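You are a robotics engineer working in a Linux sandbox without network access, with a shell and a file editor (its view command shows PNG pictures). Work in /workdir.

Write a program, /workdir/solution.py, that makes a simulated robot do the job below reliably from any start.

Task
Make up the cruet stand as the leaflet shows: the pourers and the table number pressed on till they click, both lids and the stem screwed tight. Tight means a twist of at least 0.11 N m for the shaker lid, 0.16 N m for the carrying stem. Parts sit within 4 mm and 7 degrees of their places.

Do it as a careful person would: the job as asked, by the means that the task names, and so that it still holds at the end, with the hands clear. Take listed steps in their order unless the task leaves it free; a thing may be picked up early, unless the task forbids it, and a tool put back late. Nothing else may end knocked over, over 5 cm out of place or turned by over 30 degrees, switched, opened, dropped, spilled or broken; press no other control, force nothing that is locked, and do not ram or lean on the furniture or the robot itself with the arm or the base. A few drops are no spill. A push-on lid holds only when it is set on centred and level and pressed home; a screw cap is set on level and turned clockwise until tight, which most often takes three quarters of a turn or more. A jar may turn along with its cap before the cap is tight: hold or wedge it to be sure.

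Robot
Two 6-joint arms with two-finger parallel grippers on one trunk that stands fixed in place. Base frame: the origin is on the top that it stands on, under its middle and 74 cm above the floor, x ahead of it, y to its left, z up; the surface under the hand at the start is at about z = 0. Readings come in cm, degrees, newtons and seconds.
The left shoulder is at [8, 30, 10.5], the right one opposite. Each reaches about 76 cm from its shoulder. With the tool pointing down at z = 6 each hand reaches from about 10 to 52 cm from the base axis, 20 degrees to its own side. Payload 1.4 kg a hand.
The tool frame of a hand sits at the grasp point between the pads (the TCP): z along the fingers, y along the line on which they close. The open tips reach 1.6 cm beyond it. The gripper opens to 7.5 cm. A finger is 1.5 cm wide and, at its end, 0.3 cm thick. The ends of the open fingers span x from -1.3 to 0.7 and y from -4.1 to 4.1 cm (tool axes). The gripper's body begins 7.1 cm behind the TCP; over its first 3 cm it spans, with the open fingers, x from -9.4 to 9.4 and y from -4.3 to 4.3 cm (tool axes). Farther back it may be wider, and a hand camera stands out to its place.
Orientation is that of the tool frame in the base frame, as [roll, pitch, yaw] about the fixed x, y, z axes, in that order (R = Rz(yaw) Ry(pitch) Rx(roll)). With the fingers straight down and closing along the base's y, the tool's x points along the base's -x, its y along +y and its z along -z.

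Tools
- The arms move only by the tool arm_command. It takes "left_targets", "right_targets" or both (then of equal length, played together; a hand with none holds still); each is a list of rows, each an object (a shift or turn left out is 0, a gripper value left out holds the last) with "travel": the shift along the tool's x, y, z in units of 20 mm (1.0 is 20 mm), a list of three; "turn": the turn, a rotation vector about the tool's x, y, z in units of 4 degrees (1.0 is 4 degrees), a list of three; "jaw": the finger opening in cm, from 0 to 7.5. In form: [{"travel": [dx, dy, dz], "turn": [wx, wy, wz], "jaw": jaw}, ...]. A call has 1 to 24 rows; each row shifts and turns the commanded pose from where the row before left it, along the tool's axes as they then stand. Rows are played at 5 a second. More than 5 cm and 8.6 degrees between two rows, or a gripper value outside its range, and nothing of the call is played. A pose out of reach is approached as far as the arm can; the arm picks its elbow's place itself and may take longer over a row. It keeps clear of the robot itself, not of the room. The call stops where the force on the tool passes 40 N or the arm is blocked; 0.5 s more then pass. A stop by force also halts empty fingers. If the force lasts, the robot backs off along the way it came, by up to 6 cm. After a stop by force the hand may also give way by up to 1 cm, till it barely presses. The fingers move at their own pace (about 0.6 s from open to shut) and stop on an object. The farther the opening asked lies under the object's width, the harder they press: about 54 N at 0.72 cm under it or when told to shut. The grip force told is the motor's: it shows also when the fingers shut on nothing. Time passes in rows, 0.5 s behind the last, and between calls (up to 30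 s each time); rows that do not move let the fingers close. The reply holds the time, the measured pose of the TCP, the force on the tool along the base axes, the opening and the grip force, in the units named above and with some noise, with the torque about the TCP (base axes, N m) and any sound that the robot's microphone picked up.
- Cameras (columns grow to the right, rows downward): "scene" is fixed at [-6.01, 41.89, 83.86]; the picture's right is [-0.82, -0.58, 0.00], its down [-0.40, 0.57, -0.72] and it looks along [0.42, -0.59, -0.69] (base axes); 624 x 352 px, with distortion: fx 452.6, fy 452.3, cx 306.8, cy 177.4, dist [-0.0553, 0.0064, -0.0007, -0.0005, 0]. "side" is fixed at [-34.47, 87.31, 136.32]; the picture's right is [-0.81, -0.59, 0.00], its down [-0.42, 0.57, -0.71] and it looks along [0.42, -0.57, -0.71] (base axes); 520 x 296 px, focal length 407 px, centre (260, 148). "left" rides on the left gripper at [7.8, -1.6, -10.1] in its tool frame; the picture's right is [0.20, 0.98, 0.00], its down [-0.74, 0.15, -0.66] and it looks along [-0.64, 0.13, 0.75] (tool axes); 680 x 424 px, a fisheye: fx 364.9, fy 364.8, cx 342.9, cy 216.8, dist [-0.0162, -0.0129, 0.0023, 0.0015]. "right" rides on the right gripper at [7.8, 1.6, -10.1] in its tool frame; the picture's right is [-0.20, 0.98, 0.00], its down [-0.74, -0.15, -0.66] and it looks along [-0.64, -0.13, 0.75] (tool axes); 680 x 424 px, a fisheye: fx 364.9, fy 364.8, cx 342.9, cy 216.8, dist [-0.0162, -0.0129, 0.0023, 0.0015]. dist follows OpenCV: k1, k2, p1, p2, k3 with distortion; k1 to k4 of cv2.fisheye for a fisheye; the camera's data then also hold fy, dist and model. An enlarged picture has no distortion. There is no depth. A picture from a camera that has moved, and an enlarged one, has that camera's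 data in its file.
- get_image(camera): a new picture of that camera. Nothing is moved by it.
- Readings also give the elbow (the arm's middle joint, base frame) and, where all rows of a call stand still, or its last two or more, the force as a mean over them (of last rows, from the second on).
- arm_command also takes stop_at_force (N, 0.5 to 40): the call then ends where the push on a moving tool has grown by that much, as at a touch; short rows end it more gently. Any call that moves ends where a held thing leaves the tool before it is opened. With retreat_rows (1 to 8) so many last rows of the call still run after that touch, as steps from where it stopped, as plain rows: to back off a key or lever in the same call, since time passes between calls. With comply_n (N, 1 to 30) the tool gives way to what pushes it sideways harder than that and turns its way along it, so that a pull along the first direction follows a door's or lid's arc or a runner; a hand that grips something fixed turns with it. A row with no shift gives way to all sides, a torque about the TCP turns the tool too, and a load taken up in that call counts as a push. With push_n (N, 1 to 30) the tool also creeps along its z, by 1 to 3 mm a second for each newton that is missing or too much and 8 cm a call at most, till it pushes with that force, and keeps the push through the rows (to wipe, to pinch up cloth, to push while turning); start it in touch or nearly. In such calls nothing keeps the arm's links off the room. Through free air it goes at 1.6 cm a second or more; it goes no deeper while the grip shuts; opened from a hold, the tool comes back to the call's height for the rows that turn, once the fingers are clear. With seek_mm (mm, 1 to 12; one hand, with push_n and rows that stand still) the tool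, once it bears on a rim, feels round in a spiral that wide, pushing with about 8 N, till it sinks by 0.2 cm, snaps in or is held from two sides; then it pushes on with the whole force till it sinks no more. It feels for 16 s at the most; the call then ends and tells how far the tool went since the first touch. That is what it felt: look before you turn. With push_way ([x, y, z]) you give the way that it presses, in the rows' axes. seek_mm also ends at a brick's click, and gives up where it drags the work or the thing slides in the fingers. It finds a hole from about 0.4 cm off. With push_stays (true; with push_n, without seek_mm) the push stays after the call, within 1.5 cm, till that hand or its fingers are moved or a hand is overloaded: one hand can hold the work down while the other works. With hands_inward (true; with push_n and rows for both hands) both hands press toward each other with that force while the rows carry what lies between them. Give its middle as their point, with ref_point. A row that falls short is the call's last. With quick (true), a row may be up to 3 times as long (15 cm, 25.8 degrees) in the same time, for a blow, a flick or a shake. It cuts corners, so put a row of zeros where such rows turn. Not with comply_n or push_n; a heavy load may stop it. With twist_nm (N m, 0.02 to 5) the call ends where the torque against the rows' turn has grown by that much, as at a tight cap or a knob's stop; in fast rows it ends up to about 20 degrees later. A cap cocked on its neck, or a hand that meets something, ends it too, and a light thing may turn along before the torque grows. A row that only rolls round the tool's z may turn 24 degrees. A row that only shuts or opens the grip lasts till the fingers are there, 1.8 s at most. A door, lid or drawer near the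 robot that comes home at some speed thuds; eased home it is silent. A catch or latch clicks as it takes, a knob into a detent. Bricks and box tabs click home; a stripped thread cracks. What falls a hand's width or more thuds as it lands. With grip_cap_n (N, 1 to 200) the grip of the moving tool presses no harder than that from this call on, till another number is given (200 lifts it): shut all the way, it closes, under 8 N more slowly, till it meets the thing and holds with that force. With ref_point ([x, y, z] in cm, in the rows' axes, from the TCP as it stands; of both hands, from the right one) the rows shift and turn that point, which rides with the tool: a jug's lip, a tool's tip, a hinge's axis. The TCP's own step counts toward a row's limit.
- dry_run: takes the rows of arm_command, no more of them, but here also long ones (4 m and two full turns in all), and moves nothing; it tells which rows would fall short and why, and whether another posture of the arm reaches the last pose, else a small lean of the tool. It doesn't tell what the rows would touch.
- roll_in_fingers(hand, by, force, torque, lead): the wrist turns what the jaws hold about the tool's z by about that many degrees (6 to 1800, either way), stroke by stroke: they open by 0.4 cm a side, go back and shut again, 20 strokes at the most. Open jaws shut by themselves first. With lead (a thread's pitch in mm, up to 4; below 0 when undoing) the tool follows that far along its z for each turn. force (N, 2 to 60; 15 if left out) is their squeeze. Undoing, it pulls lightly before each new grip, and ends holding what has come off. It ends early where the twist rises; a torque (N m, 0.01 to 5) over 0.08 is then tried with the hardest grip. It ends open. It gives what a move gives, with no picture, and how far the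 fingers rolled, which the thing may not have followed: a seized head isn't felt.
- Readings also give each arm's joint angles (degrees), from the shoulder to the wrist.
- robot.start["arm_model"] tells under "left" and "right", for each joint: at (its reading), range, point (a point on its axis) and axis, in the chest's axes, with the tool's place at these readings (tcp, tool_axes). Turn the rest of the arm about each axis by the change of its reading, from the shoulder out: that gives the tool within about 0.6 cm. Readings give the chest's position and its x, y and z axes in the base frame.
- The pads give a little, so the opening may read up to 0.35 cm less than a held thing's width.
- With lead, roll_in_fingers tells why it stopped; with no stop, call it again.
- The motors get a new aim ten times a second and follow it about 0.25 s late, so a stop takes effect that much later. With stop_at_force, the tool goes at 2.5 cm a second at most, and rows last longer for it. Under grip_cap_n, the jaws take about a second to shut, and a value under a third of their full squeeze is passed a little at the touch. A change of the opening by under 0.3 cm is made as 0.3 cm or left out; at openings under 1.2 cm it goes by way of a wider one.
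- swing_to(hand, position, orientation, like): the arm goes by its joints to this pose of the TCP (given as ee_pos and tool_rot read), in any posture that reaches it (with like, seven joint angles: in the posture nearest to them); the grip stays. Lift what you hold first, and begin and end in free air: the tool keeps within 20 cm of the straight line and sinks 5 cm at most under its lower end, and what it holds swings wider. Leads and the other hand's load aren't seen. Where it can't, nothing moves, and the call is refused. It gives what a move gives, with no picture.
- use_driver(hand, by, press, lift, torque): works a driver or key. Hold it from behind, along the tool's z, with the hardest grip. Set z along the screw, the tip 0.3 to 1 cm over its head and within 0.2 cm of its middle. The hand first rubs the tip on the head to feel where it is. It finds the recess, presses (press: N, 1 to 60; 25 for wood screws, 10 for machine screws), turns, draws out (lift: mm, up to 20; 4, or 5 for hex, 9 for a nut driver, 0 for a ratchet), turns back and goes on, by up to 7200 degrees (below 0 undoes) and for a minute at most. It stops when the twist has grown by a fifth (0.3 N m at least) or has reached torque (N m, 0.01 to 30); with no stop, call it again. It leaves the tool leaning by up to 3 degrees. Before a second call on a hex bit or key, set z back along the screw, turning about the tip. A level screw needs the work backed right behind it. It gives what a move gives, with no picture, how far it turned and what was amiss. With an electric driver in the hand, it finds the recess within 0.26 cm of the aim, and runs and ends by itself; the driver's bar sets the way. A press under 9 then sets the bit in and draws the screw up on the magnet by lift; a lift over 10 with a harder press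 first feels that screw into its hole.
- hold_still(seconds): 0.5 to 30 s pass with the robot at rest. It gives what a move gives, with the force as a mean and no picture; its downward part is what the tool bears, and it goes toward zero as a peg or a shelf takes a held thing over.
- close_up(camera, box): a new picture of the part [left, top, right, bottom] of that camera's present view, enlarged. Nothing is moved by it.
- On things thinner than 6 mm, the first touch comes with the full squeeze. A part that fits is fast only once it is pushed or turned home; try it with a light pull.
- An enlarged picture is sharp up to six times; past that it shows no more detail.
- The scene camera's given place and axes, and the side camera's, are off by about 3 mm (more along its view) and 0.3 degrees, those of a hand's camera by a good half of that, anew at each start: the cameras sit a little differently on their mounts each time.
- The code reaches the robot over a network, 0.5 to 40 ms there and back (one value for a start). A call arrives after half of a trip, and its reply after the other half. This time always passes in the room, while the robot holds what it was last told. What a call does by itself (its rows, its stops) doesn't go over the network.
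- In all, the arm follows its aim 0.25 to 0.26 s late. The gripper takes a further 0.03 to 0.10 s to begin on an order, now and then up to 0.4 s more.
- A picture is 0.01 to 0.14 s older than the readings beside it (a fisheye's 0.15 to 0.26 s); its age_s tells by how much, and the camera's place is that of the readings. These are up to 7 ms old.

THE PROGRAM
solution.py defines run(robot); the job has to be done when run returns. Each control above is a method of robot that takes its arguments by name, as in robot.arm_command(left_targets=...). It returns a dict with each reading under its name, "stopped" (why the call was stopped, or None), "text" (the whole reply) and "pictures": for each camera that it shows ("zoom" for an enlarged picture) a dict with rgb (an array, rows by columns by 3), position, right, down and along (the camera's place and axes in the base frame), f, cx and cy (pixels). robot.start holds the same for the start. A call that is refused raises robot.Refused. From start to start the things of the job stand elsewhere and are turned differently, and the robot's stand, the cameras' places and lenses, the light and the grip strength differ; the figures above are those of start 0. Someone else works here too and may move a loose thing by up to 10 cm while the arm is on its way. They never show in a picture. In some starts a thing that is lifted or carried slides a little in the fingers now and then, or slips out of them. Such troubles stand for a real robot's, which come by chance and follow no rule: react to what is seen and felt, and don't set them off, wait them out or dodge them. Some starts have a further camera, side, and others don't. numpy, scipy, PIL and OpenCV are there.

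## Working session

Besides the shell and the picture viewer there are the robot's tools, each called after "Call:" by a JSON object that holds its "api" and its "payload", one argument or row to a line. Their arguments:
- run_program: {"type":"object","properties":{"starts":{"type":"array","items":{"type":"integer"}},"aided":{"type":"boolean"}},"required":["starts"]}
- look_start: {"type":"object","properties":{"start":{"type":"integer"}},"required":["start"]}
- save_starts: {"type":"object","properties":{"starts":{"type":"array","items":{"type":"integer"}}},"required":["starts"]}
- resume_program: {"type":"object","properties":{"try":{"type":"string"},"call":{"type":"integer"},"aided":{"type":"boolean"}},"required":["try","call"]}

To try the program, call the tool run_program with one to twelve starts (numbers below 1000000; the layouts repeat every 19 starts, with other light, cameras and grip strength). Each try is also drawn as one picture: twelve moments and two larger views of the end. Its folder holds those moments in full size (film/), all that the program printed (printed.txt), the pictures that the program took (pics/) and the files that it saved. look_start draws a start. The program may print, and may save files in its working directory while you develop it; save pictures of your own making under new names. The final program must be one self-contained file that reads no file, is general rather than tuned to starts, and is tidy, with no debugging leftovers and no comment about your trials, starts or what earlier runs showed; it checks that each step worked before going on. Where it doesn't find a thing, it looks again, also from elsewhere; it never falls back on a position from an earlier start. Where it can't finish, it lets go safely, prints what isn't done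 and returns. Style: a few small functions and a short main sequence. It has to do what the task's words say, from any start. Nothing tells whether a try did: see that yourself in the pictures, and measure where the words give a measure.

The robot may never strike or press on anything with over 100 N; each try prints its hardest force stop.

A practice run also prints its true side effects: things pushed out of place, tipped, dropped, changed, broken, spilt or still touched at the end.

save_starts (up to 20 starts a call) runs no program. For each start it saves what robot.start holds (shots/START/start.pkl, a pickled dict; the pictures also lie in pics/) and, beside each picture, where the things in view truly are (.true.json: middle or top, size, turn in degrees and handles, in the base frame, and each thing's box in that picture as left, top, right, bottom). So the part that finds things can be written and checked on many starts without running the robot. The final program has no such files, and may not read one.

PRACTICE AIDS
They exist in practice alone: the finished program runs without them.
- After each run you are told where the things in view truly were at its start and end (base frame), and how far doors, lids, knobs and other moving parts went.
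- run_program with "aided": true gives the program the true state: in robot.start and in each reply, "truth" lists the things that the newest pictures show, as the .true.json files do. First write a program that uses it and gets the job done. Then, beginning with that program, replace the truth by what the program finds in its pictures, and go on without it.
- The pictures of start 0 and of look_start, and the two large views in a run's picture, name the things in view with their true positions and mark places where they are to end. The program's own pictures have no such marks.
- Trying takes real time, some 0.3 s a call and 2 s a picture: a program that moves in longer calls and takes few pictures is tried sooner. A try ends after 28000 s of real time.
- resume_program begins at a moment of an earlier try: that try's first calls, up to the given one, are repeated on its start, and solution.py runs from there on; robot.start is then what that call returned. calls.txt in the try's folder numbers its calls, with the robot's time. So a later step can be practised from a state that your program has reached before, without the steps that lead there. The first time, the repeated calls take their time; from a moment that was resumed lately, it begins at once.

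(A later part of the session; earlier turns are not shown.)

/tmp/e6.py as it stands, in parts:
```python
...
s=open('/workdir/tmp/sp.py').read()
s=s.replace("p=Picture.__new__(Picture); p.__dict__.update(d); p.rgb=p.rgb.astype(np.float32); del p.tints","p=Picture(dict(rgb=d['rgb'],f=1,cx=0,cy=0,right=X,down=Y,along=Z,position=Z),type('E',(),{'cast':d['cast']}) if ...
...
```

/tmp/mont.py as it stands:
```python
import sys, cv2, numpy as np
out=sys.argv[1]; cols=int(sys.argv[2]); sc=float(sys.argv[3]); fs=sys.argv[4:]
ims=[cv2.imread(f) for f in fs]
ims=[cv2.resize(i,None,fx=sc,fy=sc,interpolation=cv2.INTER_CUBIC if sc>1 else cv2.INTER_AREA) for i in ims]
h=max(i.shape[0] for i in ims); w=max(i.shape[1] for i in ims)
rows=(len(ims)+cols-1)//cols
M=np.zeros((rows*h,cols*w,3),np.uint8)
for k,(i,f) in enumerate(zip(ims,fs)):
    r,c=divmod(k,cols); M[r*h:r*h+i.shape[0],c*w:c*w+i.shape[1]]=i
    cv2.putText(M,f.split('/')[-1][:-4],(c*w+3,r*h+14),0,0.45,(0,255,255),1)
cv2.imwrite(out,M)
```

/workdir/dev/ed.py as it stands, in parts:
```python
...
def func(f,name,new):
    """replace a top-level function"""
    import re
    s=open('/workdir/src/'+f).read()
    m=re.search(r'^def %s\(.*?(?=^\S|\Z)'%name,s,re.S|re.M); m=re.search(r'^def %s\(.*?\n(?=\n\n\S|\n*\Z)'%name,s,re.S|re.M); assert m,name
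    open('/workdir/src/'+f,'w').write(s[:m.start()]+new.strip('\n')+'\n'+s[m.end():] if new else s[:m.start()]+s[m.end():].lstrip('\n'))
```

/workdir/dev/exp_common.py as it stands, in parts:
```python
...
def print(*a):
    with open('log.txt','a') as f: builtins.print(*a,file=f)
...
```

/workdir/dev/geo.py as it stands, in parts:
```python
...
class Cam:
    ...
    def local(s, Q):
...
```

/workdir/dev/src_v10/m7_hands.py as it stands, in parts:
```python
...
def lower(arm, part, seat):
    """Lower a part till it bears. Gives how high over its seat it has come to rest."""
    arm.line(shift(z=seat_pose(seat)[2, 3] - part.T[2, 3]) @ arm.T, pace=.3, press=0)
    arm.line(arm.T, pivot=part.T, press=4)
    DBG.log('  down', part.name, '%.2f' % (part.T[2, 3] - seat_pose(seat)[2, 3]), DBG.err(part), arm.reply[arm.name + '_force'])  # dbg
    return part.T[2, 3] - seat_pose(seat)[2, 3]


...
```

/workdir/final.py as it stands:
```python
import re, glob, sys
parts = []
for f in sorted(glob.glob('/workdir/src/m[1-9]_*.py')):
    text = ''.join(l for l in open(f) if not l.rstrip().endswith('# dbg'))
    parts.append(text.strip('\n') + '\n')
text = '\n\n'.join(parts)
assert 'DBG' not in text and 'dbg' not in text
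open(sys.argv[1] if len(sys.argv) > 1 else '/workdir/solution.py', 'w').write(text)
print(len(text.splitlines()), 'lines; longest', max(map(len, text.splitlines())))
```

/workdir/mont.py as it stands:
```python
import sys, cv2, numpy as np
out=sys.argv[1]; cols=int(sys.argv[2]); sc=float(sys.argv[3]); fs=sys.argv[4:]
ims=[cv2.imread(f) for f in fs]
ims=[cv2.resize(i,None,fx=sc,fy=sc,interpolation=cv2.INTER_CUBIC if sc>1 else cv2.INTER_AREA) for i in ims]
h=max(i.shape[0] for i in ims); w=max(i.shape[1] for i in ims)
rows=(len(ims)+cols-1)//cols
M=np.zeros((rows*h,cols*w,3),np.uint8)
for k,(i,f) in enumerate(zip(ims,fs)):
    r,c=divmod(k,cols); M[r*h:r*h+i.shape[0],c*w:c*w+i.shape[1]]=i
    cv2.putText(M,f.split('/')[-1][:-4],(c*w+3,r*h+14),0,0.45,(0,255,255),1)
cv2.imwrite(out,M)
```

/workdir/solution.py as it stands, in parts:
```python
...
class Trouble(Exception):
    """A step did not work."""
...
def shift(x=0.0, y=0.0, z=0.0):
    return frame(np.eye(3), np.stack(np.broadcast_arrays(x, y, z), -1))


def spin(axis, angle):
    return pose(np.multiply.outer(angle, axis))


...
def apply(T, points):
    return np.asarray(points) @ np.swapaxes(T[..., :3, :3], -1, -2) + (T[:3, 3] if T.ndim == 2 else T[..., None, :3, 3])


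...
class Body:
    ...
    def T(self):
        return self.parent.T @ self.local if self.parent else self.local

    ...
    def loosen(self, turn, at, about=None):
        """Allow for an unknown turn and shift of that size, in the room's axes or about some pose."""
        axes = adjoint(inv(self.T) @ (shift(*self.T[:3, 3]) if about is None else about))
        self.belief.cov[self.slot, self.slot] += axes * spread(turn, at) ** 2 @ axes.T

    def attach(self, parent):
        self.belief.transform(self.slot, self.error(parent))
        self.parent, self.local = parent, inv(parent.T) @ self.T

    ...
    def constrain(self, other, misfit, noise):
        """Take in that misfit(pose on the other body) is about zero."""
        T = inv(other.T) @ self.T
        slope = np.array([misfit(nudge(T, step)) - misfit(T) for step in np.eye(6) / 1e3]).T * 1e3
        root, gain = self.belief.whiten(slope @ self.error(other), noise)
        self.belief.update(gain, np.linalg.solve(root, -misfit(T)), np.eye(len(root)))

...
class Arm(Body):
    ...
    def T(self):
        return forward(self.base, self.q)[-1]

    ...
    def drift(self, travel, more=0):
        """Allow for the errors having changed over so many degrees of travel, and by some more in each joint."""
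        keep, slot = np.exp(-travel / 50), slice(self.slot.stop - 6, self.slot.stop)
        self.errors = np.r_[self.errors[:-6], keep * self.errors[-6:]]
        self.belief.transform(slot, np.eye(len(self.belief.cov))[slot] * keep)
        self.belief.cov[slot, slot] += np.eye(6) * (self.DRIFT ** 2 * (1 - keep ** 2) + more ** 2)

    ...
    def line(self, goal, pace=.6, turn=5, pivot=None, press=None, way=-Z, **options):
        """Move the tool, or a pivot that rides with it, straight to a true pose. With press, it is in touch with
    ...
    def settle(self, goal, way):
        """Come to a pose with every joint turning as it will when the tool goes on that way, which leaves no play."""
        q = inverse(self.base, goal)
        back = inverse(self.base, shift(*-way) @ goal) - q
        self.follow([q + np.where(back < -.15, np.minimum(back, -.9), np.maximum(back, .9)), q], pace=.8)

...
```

```bash
cd /workdir/runs; echo 159; awk -F'[][|]' '$2>=555 && $2<=735' 027_start159/log.txt | grep -v " look " | cut -c1-200; echo 154;  awk -F'[][|]' '$2>=930 && $2<=950' 027_start154/log.txt | grep -v " look " | cut -c1-210
```

```text
159
[558|932]   confirm pepper shaker 0.2 [0.31 0.43 0.42] [0.81 0.02 0.1 ] tilt 3/0
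[558|932]   ## done [1.3, 1.8, -1.3] [0.04, -0.02, 0.02] z 9.23 5.48 [34.2, -8.7, 3.9] -36 0 | [38.0, -2.5, 1.3] -90 0 | [0.81 0.02 0.1 ] tilt 3/0
[558|932] PLAN first lid 20.8 right 30 45 salt shaker [0. 0. 1.] [0.   0.   4.95]
[563|940]   confirm first lid 0.2 [0. 0. 0.] [-4.21  5.41 -0.11] tilt 1/0
[563|940]   confirm first lid 1 [0. 0. 0.] [-3.63  5.1  -0.11] tilt 1/0
[563|940]   confirm first lid 1 [0. 0. 0.] [-3.5   5.11 -0.11] tilt 1/0
[563|940] TROUBLE the first lid is not where it was
[566|940] located first lid 0.43/0.17 [ 1.23 -0.37 -0.05] tilt 0/0 yaw 0 -87.0
[575|955] located first lid 0.54/0.00 [ 1.27 -0.51 -0.05] tilt 0/0 yaw 0 -87.0
[580|961] located first lid 0.56/0.00 [ 0.58 -0.1  -0.05] tilt 0/0 yaw 0 -87.0
[583|961]   confirm first lid 0.2 [0.25 0.41 0.45] [ 0.9  -0.73 -0.33] tilt 0/0
[583|961]   confirm first lid 1 [0.24 0.41 0.47] [ 0.9  -0.74 -0.33] tilt 0/0
[583|961]   confirm first lid 1 [0.48 0.37 0.35] [ 0.74 -0.15 -0.07] tilt 0/0
[583|961] PLAN first lid 29.5 right 0 0  [0. 0. 1.] [24. -6.  0.]
[587|977]   confirm first lid 0.2 [0.27 0.38 0.48] [ 0.96 -0.74 -0.37] tilt 0/0
[587|977]   confirm first lid 1 [0.26 0.38 0.49] [ 0.95 -0.73 -0.37] tilt 0/0
[587|977]   confirm first lid 1 [0.48 0.38 0.2 ] [ 0.86 -0.36 -0.26] tilt 0/0
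[591|985]   hover first lid [ 0.94 -0.73 -0.36] tilt 0/0 miss [ 0.07  0.29  0.46  0.25 -0.02 -0.04] sd [0.63 0.62 0.12 0.03 0.04 0.05]
[593|988]   hover first lid [ 0.94 -0.72 -0.36] tilt 0/0 miss [ 0.06 -0.06  0.09 -0.04  0.01 -0.02] sd [0.63 0.62 0.12 0.03 0.03 0.05]
[595|991]   gripped first lid 3.64 50.4 [ 0.44 -0.52 -0.36] tilt 0/0
[599|1000] DROPPED first lid [26.49, -9.9, 5.9] 0.0 None
[600|1004]   call r {} pos [26.49, -9.9, 5.9] F [0.7, -0.6, 0.8] M [-0.02, -0.02, 0.01] {'stopped': 'the held thing has left the tool'}
[601|1005] TROUBLE the first lid is not where it was
[604|1005] located first lid 0.46/0.31 [ 0.71  0.53 -0.05] tilt 0/180 yaw 0 107.0
[609|1011] located first lid 0.41/0.20 [ 0.73  0.6  -0.05] tilt 0/180 yaw 0 107.0
[618|1026] located first lid 0.39/0.25 [ 0.93  0.29 -0.05] tilt 0/180 yaw 0 107.0
[621|1026]   confirm first lid 0.2 [0.57 0.21 0.31] [ 0.63 -0.19  0.11] tilt 0/180
[621|1026]   confirm first lid 1 [0.58 0.29 0.41] [ 0.74 -0.09  0.  ] tilt 0/180
[621|1026]   confirm first lid 1 [0.41 0.2  0.29] [ 0.93 -0.13 -0.03] tilt 0/180
[621|1026] PLAN first lid 11.6 left 40 105 salt shaker [0. 0. 1.] [0.   0.   4.95]
[625|1038]   confirm first lid 0.2 [0.3  0.07] [ 0.76 -0.07 -0.  ] tilt 0/180
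[625|1038]   confirm first lid 1 [0.3  0.09] [ 0.79 -0.08 -0.01] tilt 0/180
[625|1038]   confirm first lid 1 [0.17 0.38] [ 1.13 -0.26  0.01] tilt 0/180
[630|1047]   hover first lid [ 1.17 -0.25  0.01] tilt 1/180 miss [-0.13  0.57  0.03  0.1   0.31  0.22] sd [0.52 0.52 0.11 0.07 0.03 0.04]
[632|1050]   hover first lid [ 1.18 -0.25  0.01] tilt 1/180 miss [ 0.01  0.1  -0.13 -0.05 -0.02 -0.14] sd [0.49 0.48 0.11 0.07 0.03 0.04]
[634|1053]   gripped first lid 3.62 51.3 [ 1.18 -0.25  0.01] tilt 1/180
[639|1067]   helper right [  6.06  -1.4   17.47  66.38  49.18 -79.86] [-0.22 -8.17 33.64] 0.0
[643|1067]   confirm salt shaker 0.2 [0.71 0.59 0.62] [ 0.92 -0.05 -0.05] tilt 0/0
[647|1070]   confirm first lid 0.2 [0.39 0.4  0.14] [ 0.96 -0.11  0.2 ] tilt 1/179
[647|1070]   confirm first lid 1 [0.39 0.34] [ 0.89 -0.1   0.19] tilt 3/179
[647|1070]   confirm first lid 1 [0.07 0.28 0.32] [1.47 0.   0.13] tilt 3/179
[651|1076]   align first lid [ 0.94 -0.07  0.32] tilt 1/178 | [ 0.92 -0.06 -0.05] tilt 0/0 off [0.08 0.19 1.07] tilt 0.1 sd [0.33 0.43 1.87 0.03 0.03 0.02]
[655|1079]   align first lid [ 0.9  -0.06  0.2 ] tilt 0/178 | [ 0.92 -0.06 -0.05] tilt 0/0 off [-0.05  0.1   0.55] tilt 0.2 sd [0.3  0.38 1.82 0.03 0.02 0.02]
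[659|1083]   align first lid [ 0.96 -0.1   0.2 ] tilt 1/178 | [ 0.93 -0.07 -0.05] tilt 0/0 off [ 0.01 -0.15  0.75] tilt 0.2 sd [0.27 0.34 1.79 0.03 0.02 0.02]
[663|1087]   align first lid [ 0.99 -0.16  0.23] tilt 0/178 | [ 0.93 -0.07 -0.05] tilt 0/0 off [-0.06  0.1   0.88] tilt 0.1 sd [0.25 0.31 1.75 0.03 0.02 0.02]
[665|1092]   down first lid 1.30 [ 0.95 -0.11  0.15] tilt 1/178 [-1.5, 4.1, 3.3]
[670|1101]   down first lid 1.24 [ 0.98 -0.03  0.1 ] tilt 1/180 [0.4, 0.4, 3.9]
[675|1111]   down first lid 1.24 [ 0.97 -0.03  0.09] tilt 2/179 [0.4, -0.3, 6.0]
[680|1121]   down first lid 1.35 [ 0.96 -0.14  0.21] tilt 1/180 [1.7, -2.0, 5.5]
[685|1131]   down first lid 1.35 [ 0.95 -0.14  0.2 ] tilt 1/179 [0.1, 0.2, 5.0]
[687|1134] TROUBLE the first lid did not go into its place
[688|1136]   helper right [ 34.17 -32.06  16.87  72.89  15.19 -22.17] [-0.88 -9.74 41.03] 0.0
[692|1136]   confirm salt shaker 0.2 [0.54 0.52 0.81] [ 0.89 -0.07 -0.05] tilt 0/0
[696|1139]   confirm first lid 0.2 [0.34 0.24 0.11] [ 0.94 -0.05  0.02] tilt 1/179
[696|1139]   confirm first lid 1 [0.46 0.33] [ 1.31 -0.02  0.16] tilt 0/179
[700|1144]   align first lid [ 1.27 -0.03  0.22] tilt 1/178 | [ 0.9  -0.1  -0.05] tilt 0/0 off [0.04 0.15 0.88] tilt 0.5 sd [0.39 0.57 1.72 0.05 0.03 0.03]
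[704|1148]   align first lid [ 1.3  -0.08  0.17] tilt 1/178 | [ 0.91 -0.09 -0.05] tilt 0/0 off [0.06 0.01 0.62] tilt 0.5 sd [0.34 0.47 1.69 0.04 0.02 0.02]
[706|1153]   down first lid 1.16 [ 1.17 -0.12  0.01] tilt 0/179 [0.9, -1.2, 5.5]
[711|1162]   down first lid 1.23 [ 1.29 -0.03  0.08] tilt 1/179 [-0.7, 0.3, 6.5]
[716|1172]   down first lid 1.31 [ 1.3  -0.15  0.16] tilt 0/179 [2.1, -2.6, 4.7]
[721|1181]   down first lid 1.26 [ 1.22 -0.05  0.11] tilt 1/179 [0.2, 1.1, 4.8]
[726|1191]   down first lid 1.31 [ 1.32 -0.02  0.16] tilt 1/180 [-1.1, 0.6, 5.1]
[728|1194] TROUBLE the first lid did not go into its place
[729|1198]   helper right [ 11.47  16.24 -11.53  67.25  30.49 -58.47] [15.   -7.83 30.34] 0.0
[733|1198]   confirm salt shaker 0.2 [0.57 0.52 0.83] [ 0.88 -0.08 -0.05] tilt 0/0
154
[931|1518]   gripped table number 4.27 53.1 [ 0.07 -0.59 -0.24] tilt 105/105
[933|1520] DROPPED table number [44.44, -18.65, 24.9] 0.0 None
[934|1527]   call r {} pos [44.44, -18.65, 24.9] F [-0.1, -0.5, -1.0] M [0.04, 0.0, 0.06] {'stopped': 'the held thing has left the tool'}
[935|1529] TROUBLE the table number is not where it was
[938|1529] located table number 0.66/0.22 [-0.06 -0.69  0.  ] tilt 105/105 axis 30 119.0
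[941|1529] located table number 0.68/0.24 [-0.18 -0.68  0.  ] tilt 105/105 axis 30 119.0
[943|1529]   confirm table number 0.2 [0.68 0.75] [ 0.09 -0.66 -0.31] tilt 105/105
[943|1529] TROUBLE no way to take the table number
[946|1529] located table number 0.66/0.00 [ 0.01 -0.9   0.  ] tilt 105/105 axis 30 119.0
[948|1529]   confirm table number 0.2 [0.67 0.76] [ 0.1  -0.67 -0.3 ] tilt 105/105
[948|1529] TROUBLE no way to take the table number
```

```bash
cd /workdir/runs; awk -F'[][|]' '$2>=184 && $2<=204' 027_start157/log.txt | grep " look " | sed -E 's/(look [0-9]+ [a-z]+).*(oil_cruet:[^ ]+).*/\1 \2/' | cut -c1-100; grep -h -o -i -E "[^.;:']*(slid|slip)[^.;']*" 02*/log.txt 02*/calls.txt | sort | uniq -c | sort -rn | head; echo; grep -h -E "confirm (oil|vinegar|salt|pepper|toothpick|stem).* tilt [0-9]+/([4-9]|[1-7][0-9])$" 02[0-5]_*/log.txt | head -20
```

```text
[185|380] look 63 left oil_cruet:0.34/70
[190|398] look 64 right oil_cruet:0.28/46
[193|398] look 65 left oil_cruet:0.34/73
[193|398] look 66 right oil_cruet:0.19/25
[193|398] look 67 scene oil_cruet:0.01/39
[193|398] look 68 left oil_cruet:0.32/73
[193|398] look 69 right oil_cruet:0.21/25
[193|398] look 70 scene oil_cruet:0.02/36
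[193|398] look 71 scene oil_cruet:0.36/23
[193|398] look 72 right oil_cruet:0.14/25
[193|398] look 73 left oil_cruet:0.30/73
[197|403] look 74 left oil_cruet:0.32/72
[197|403] look 75 right oil_cruet:0.00/49
[197|403] look 76 scene oil_cruet:0.44/30
[197|403] look 77 left oil_cruet:0.34/75
[197|403] look 78 right oil_cruet:0.00/46
[197|403] look 79 scene oil_cruet:0.28/27
[197|403] look 80 scene oil_cruet:0.25/21
[197|403] look 81 right oil_cruet:0.21/66
[197|403] look 82 left oil_cruet:0.09/80
[201|409] look 83 left oil_cruet:0.25/73
[201|409] look 84 right oil_cruet:0.00/54
[201|409] look 85 scene oil_cruet:0.38/35
[204|409] look 86 left oil_cruet:0.28/71
[204|409] look 87 right oil_cruet:0.26/54
[204|409] look 88 scene oil_cruet:0.47/33
[204|409] look 89 left oil_cruet:0.38/72
[204|409] look 90 right oil_cruet:0.04/52
[204|409] look 91 scene oil_cruet:0.42/33
[204|409] look 92 scene oil_cruet:0.47/33
[204|409] look 93 right oil_cruet:0.40/55
[204|409] look 94 left oil_cruet:0.28/74

[883|1511]   confirm toothpick holder 0.2 [0.4  0.39 0.  ] [ 0.02 -0.53  0.04] tilt 0/4
[883|1511]   confirm toothpick holder 1 [0.45 0.4  0.  ] [ 0.05 -0.52  0.02] tilt 1/4
[883|1511]   confirm toothpick holder 1 [0.   0.16] [ 1.59 -0.58  0.2 ] tilt 12/4
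[829|1335]   confirm toothpick holder 0.2 [0.43 0.39 0.27] [ 0.21 -0.02 -0.01] tilt 1/4
[829|1335]   confirm toothpick holder 1 [0.45 0.32 0.25] [ 0.32 -0.05 -0.07] tilt 1/4
[829|1335]   confirm toothpick holder 1 [0.24 0.47 0.38] [ 0.11 -0.04  0.03] tilt 3/4
[945|1748]   confirm toothpick holder 0.2 [0.35 0.46 0.27] [-0.45 -1.14  0.03] tilt 0/4
[945|1748]   confirm toothpick holder 1 [0.37 0.44 0.23] [-0.43 -1.13  0.01] tilt 1/4
[945|1748]   confirm toothpick holder 1 [0.23 0.35 0.35] [-0.52 -1.12  0.07] tilt 0/4
```

```bash
cd /workdir/runs/027_start157; python3 ../../mont.py ../../tmp/m.png 3 0.8 v074_left.jpg v075_right.jpg v076_scene.jpg v086_left.jpg v087_right.jpg v088_scene.jpg
```

```text
(no output)
```

View /workdir/tmp/m.png

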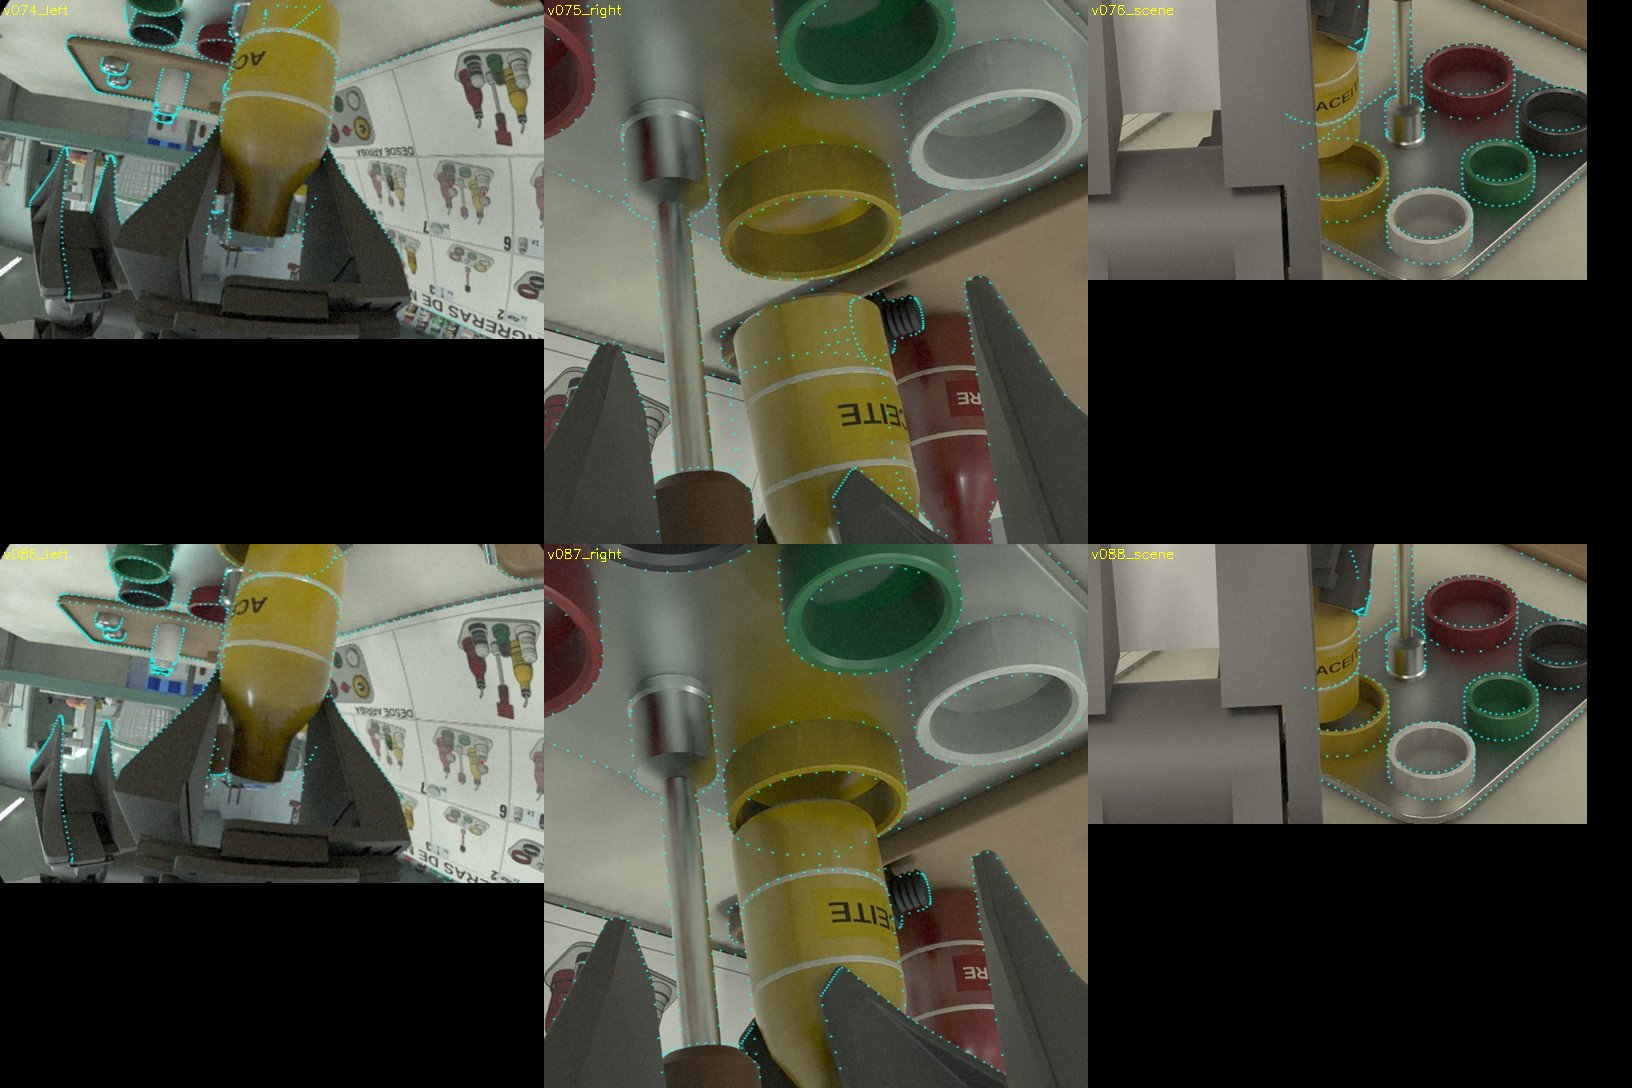

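```bash
cd /workdir/runs; for d in 027_*; do [ $d = 027_start159 ] && continue; grep -E " down |did not go" $d/log.txt | awk -v d=$d '{n=$3" "$4; if ($3=="stem") n="stem"; if (n==p && $2=="down") {if(!s) print d, pl; print d, $0; s=1} else s=0; p=n; pl=$0}' | cut -c1-130; done; echo; awk -F'[][|]' '$2>=60 && $2<=125' 027_start158/log.txt | grep -v " look " | cut -c1-200
```

```text
027_start147 [450|759]   down salt shaker 0.68 [0.04 0.7  0.67] tilt 90/91 [0.2, -0.6, 5.0]
027_start147 [755|1416]   down salt shaker -0.06 [ 0.14  0.93 -0.11] tilt 1/1 [-0.3, 1.3, 3.9]
027_start147 [1242|2146]   down table number 1.00 [ 0.54  1.12 -0.27] tilt 0/0 [-2.2, 0.3, 3.6]
027_start147 [1247|2155]   down table number 0.07 [ 0.52  1.04 -0.19] tilt 1/1 [-0.7, -0.8, 3.3]
027_start152 [1047|1688]   down table number 1.05 [ 0.96  0.87 -0.11] tilt 1/2 [-0.4, -0.4, 4.5]
027_start152 [1052|1698]   down table number 0.07 [ 0.97  0.78 -0.09] tilt 0/0 [-0.3, -0.6, 3.3]
027_start157 [218|429]   down oil cruet 3.74 [-0.69  0.26  1.58] tilt 10/15 [1.3, 0.9, 11.1]
027_start157 [223|439]   down oil cruet 1.55 [-0.41  0.18  1.05] tilt 5/32 [3.3, -3.9, 7.6]
027_start157 [228|451]   down oil cruet 2.24 [-0.28 -0.05  1.06] tilt 4/41 [2.0, -2.1, 7.4]
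027_start157 [233|461]   down oil cruet 0.77 [-0.12 -0.62  1.28] tilt 5/55 [0.1, 1.1, 4.5]
027_start157 [828|2089]   down second pourer 0.11 [0.18 0.3  0.06] tilt 90/86 [0.5, 2.8, 3.6]
027_start157 [889|2206]   down second pourer 0.25 [ 0.54  1.   -0.2 ] tilt 0/6 [-0.5, -0.1, 3.4]
027_start157 [1487|3292]   down table number 0.18 [-0.45  0.46  0.07] tilt 105/106 [0.9, -1.2, 4.5]
027_start157 [1544|3386]   down table number -0.06 [ 0.19  1.03 -0.27] tilt 1/0 [-0.6, 0.8, 2.3]
027_start158 [76|159]   down stem 1.05 [-0.66  0.52 -0.18] tilt 0/1 [-0.5, 0.9, 2.8]
027_start158 [81|167]   down stem 1.08 [-0.64  0.59 -0.16] tilt 0/1 [-4.5, -0.7, -0.4]
027_start158 [86|176]   down stem 1.08 [-0.59  0.55 -0.16] tilt 0/1 [-1.7, 1.3, 0.8]
027_start158 [91|185]   down stem 1.13 [-0.63  0.65 -0.11] tilt 1/1 [1.2, -0.9, 3.0]
027_start158 [96|194]   down stem 1.14 [-0.68  0.63 -0.1 ] tilt 0/1 [-0.1, -0.7, 3.9]

[62|148]   helper left [-57.43   0.     4.08  51.08  -1.49   1.63] [ -0.36 -10.07  41.4 ] 0.0
[66|148]   confirm stand 0.2 [0.48 0.35 0.36] [-0.65  0.45  0.01] tilt 1/0
[70|152]   confirm stem 0.2 [0.51 0.43] [-0.48  0.56  0.04] tilt 1/1
[74|155]   align stem [-0.63  0.5  -0.06] tilt 1/1 | [-0.65  0.41  0.  ] tilt 1/0 off [0.04 0.02 0.62] tilt 0.2 sd [0.14 0.16 1.92 0.04 0.03 0.04]
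[76|159]   down stem 1.05 [-0.66  0.52 -0.18] tilt 0/1 [-0.5, 0.9, 2.8]
[81|167]   down stem 1.08 [-0.64  0.59 -0.16] tilt 0/1 [-4.5, -0.7, -0.4]
[86|176]   down stem 1.08 [-0.59  0.55 -0.16] tilt 0/1 [-1.7, 1.3, 0.8]
[91|185]   down stem 1.13 [-0.63  0.65 -0.11] tilt 1/1 [1.2, -0.9, 3.0]
[96|194]   down stem 1.14 [-0.68  0.63 -0.1 ] tilt 0/1 [-0.1, -0.7, 3.9]
[98|196] TROUBLE the stem did not go into its place
[99|199]   helper left [-33.5   19.91 -20.91  69.08 -28.77  50.78] [ -0.29 -10.44  40.92] 0.0
[103|199]   confirm stand 0.2 [0.6  0.32 0.48] [-0.58  0.36 -0.  ] tilt 1/0
[107|202]   confirm stem 0.2 [0.44 0.58 0.52] [-0.55  0.52  0.15] tilt 1/0
[111|205]   align stem [-0.55  0.41  0.08] tilt 1/1 | [-0.6   0.37 -0.01] tilt 1/0 off [-0.01  0.29  0.67] tilt 0.6 sd [0.11 0.15 1.73 0.04 0.03 0.03]
[115|208]   align stem [-0.57  0.48  0.13] tilt 1/1 | [-0.6   0.37 -0.01] tilt 1/0 off [ 0.06 -0.11  0.82] tilt 0.4 sd [0.1  0.13 1.65 0.04 0.03 0.03]
[119|211]   align stem [-0.57  0.46  0.11] tilt 1/1 | [-0.61  0.37 -0.01] tilt 1/0 off [-0.05  0.05  0.6 ] tilt 0.2 sd [0.09 0.12 1.6  0.03 0.03 0.03]
[121|215]   down stem 0.48 [-0.58  0.38  0.04] tilt 1/0 [-0.4, 0.4, 0.9]
[123|221]   call r {'twist_nm': 0.3} pos [40.87, -21.85, 13.18] F [-2.5, -2.5, 4.2] M [0.21, -0.29, 0.04] {}
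[123|221]   ## turned None [-2.5, -2.5, 4.2] [0.21, -0.29, 0.04] z 13.18 2.63 [41.0, -22.5, 8.9] -153 0 | [38.0, -22.5, 1.3] -90 0 | [-0.55  0.33  0.13] tilt 1/0
```

```bash
cd /workdir; python3 - <<'E'
exec(open('dev/ed.py').read())
func('m7_hands.py', 'set_down', '''
def set_down(arm, part, seat):
    """Put a part into its seat. While it catches on the rim, try again a little to the side, in a widening spiral."""
    arm.heard, over = '', arm.T
    for k in itertools.count(1):
        height = lower(arm, part, seat)
        if not seat.depth or -.45 < height < seat.depth / 2 + .27:
            break
        arm.line(arm.T, press=0)
        arm.line(shift(z=1.5 + max(seat.depth - height, 0)) @ arm.T)
        if k > 5 or not 0 < height < seat.depth + .5:
            arm.drift(0, .5)
            part.loosen(0, (0, 0, max(height - seat.depth, 0)))
            raise Trouble(f'the {part.name} did not go into its place')
        arm.settle(shift(*apply(spin(Z, 137 * k), .1 * k ** .5 * X)) @ over, -Z)
    arm.held = None
    part.attach(seat.on)
    part.loosen((1.5, 1.5, 0), .15)
    if seat.press:
        part.constrain(seat.on, lambda T: np.r_[T[:2, 3] - seat.local[:2, 3], T[:2, 2]], (.08, .08, .03, .03))
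''')
E
./build.sh; export OMP_NUM_THREADS=1 OPENBLAS_NUM_THREADS=1; python3 - <<'E'
import solution as s, numpy as np
for k in range(1,6): print(s.shift(*s.apply(s.spin(s.Z, 137 * k), .1 * k ** .5 * s.X))[:3,3])
E
cd tmp; (timeout 500 python3 t.py 5 2>&1 | tail -2) & (timeout 500 python3 t.py 14 2>&1 | tail -2); wait; cd ..; python3 final.py; python3 tmp/lint.py solution.py; grep -n -i -E "DBG|dbg|truth|open\(|pickle" solution.py; md5sum solution.py; cp solution.py dev/final_v11.py; cp -r src dev/src_v11
```

```text
[-0.07  0.07  0.  ]
[ 0.01 -0.14  0.  ]
[0.11 0.13 0.  ]
[-0.2  -0.03  0.  ]
[ 0.18 -0.13  0.  ]

== 5 0 second 20.6 r95  [ 23. -16.]; stem 4.4 r40 120 ; oil cr 2.2 l45  ; vinega 4.4 r45  ; first  2.6 r25  ; second 8.4 r75  ; salt s 2.5 r40  ; pepper 3.2 r-25  ; first  12.5 r35 75 ; second 13.4 r35 75 ; toothp 5.0 r45  ; table  16.3 r95  ; table  2.9 r30  ; 38s rows 2897

== 14 0 second 13.3 l110  [21.  4.]; table  21.1 r-80  [ 22. -11.]; stem 4.3 r35 120 ; oil cr 1.8 l40  ; vinega 3.1 r35  ; first  3.0 l30  ; second 7.9 r-45  ; salt s 2.6 r40  ; pepper 2.3 r-20  ; first  12.6 l45 105 ; second 12.9 r35 75 ; toothp 5.2 r45  ; table  9.6 r75  ; 52s rows 2945
1672 lines; longest 120
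unused top ['run']
unused methods Trouble []
unused methods Missing []
unused methods Picture []
unused methods Belief []
unused methods Body []
unused methods Arm []
unused methods Room []
unread attrs set()
undefined top name
undefined top colour
undefined top x
undefined top y
undefined top r
undefined top side
undefined top z
undefined top back
c16afdb78d1dcfc1e1eefab659f74577  solution.py
```

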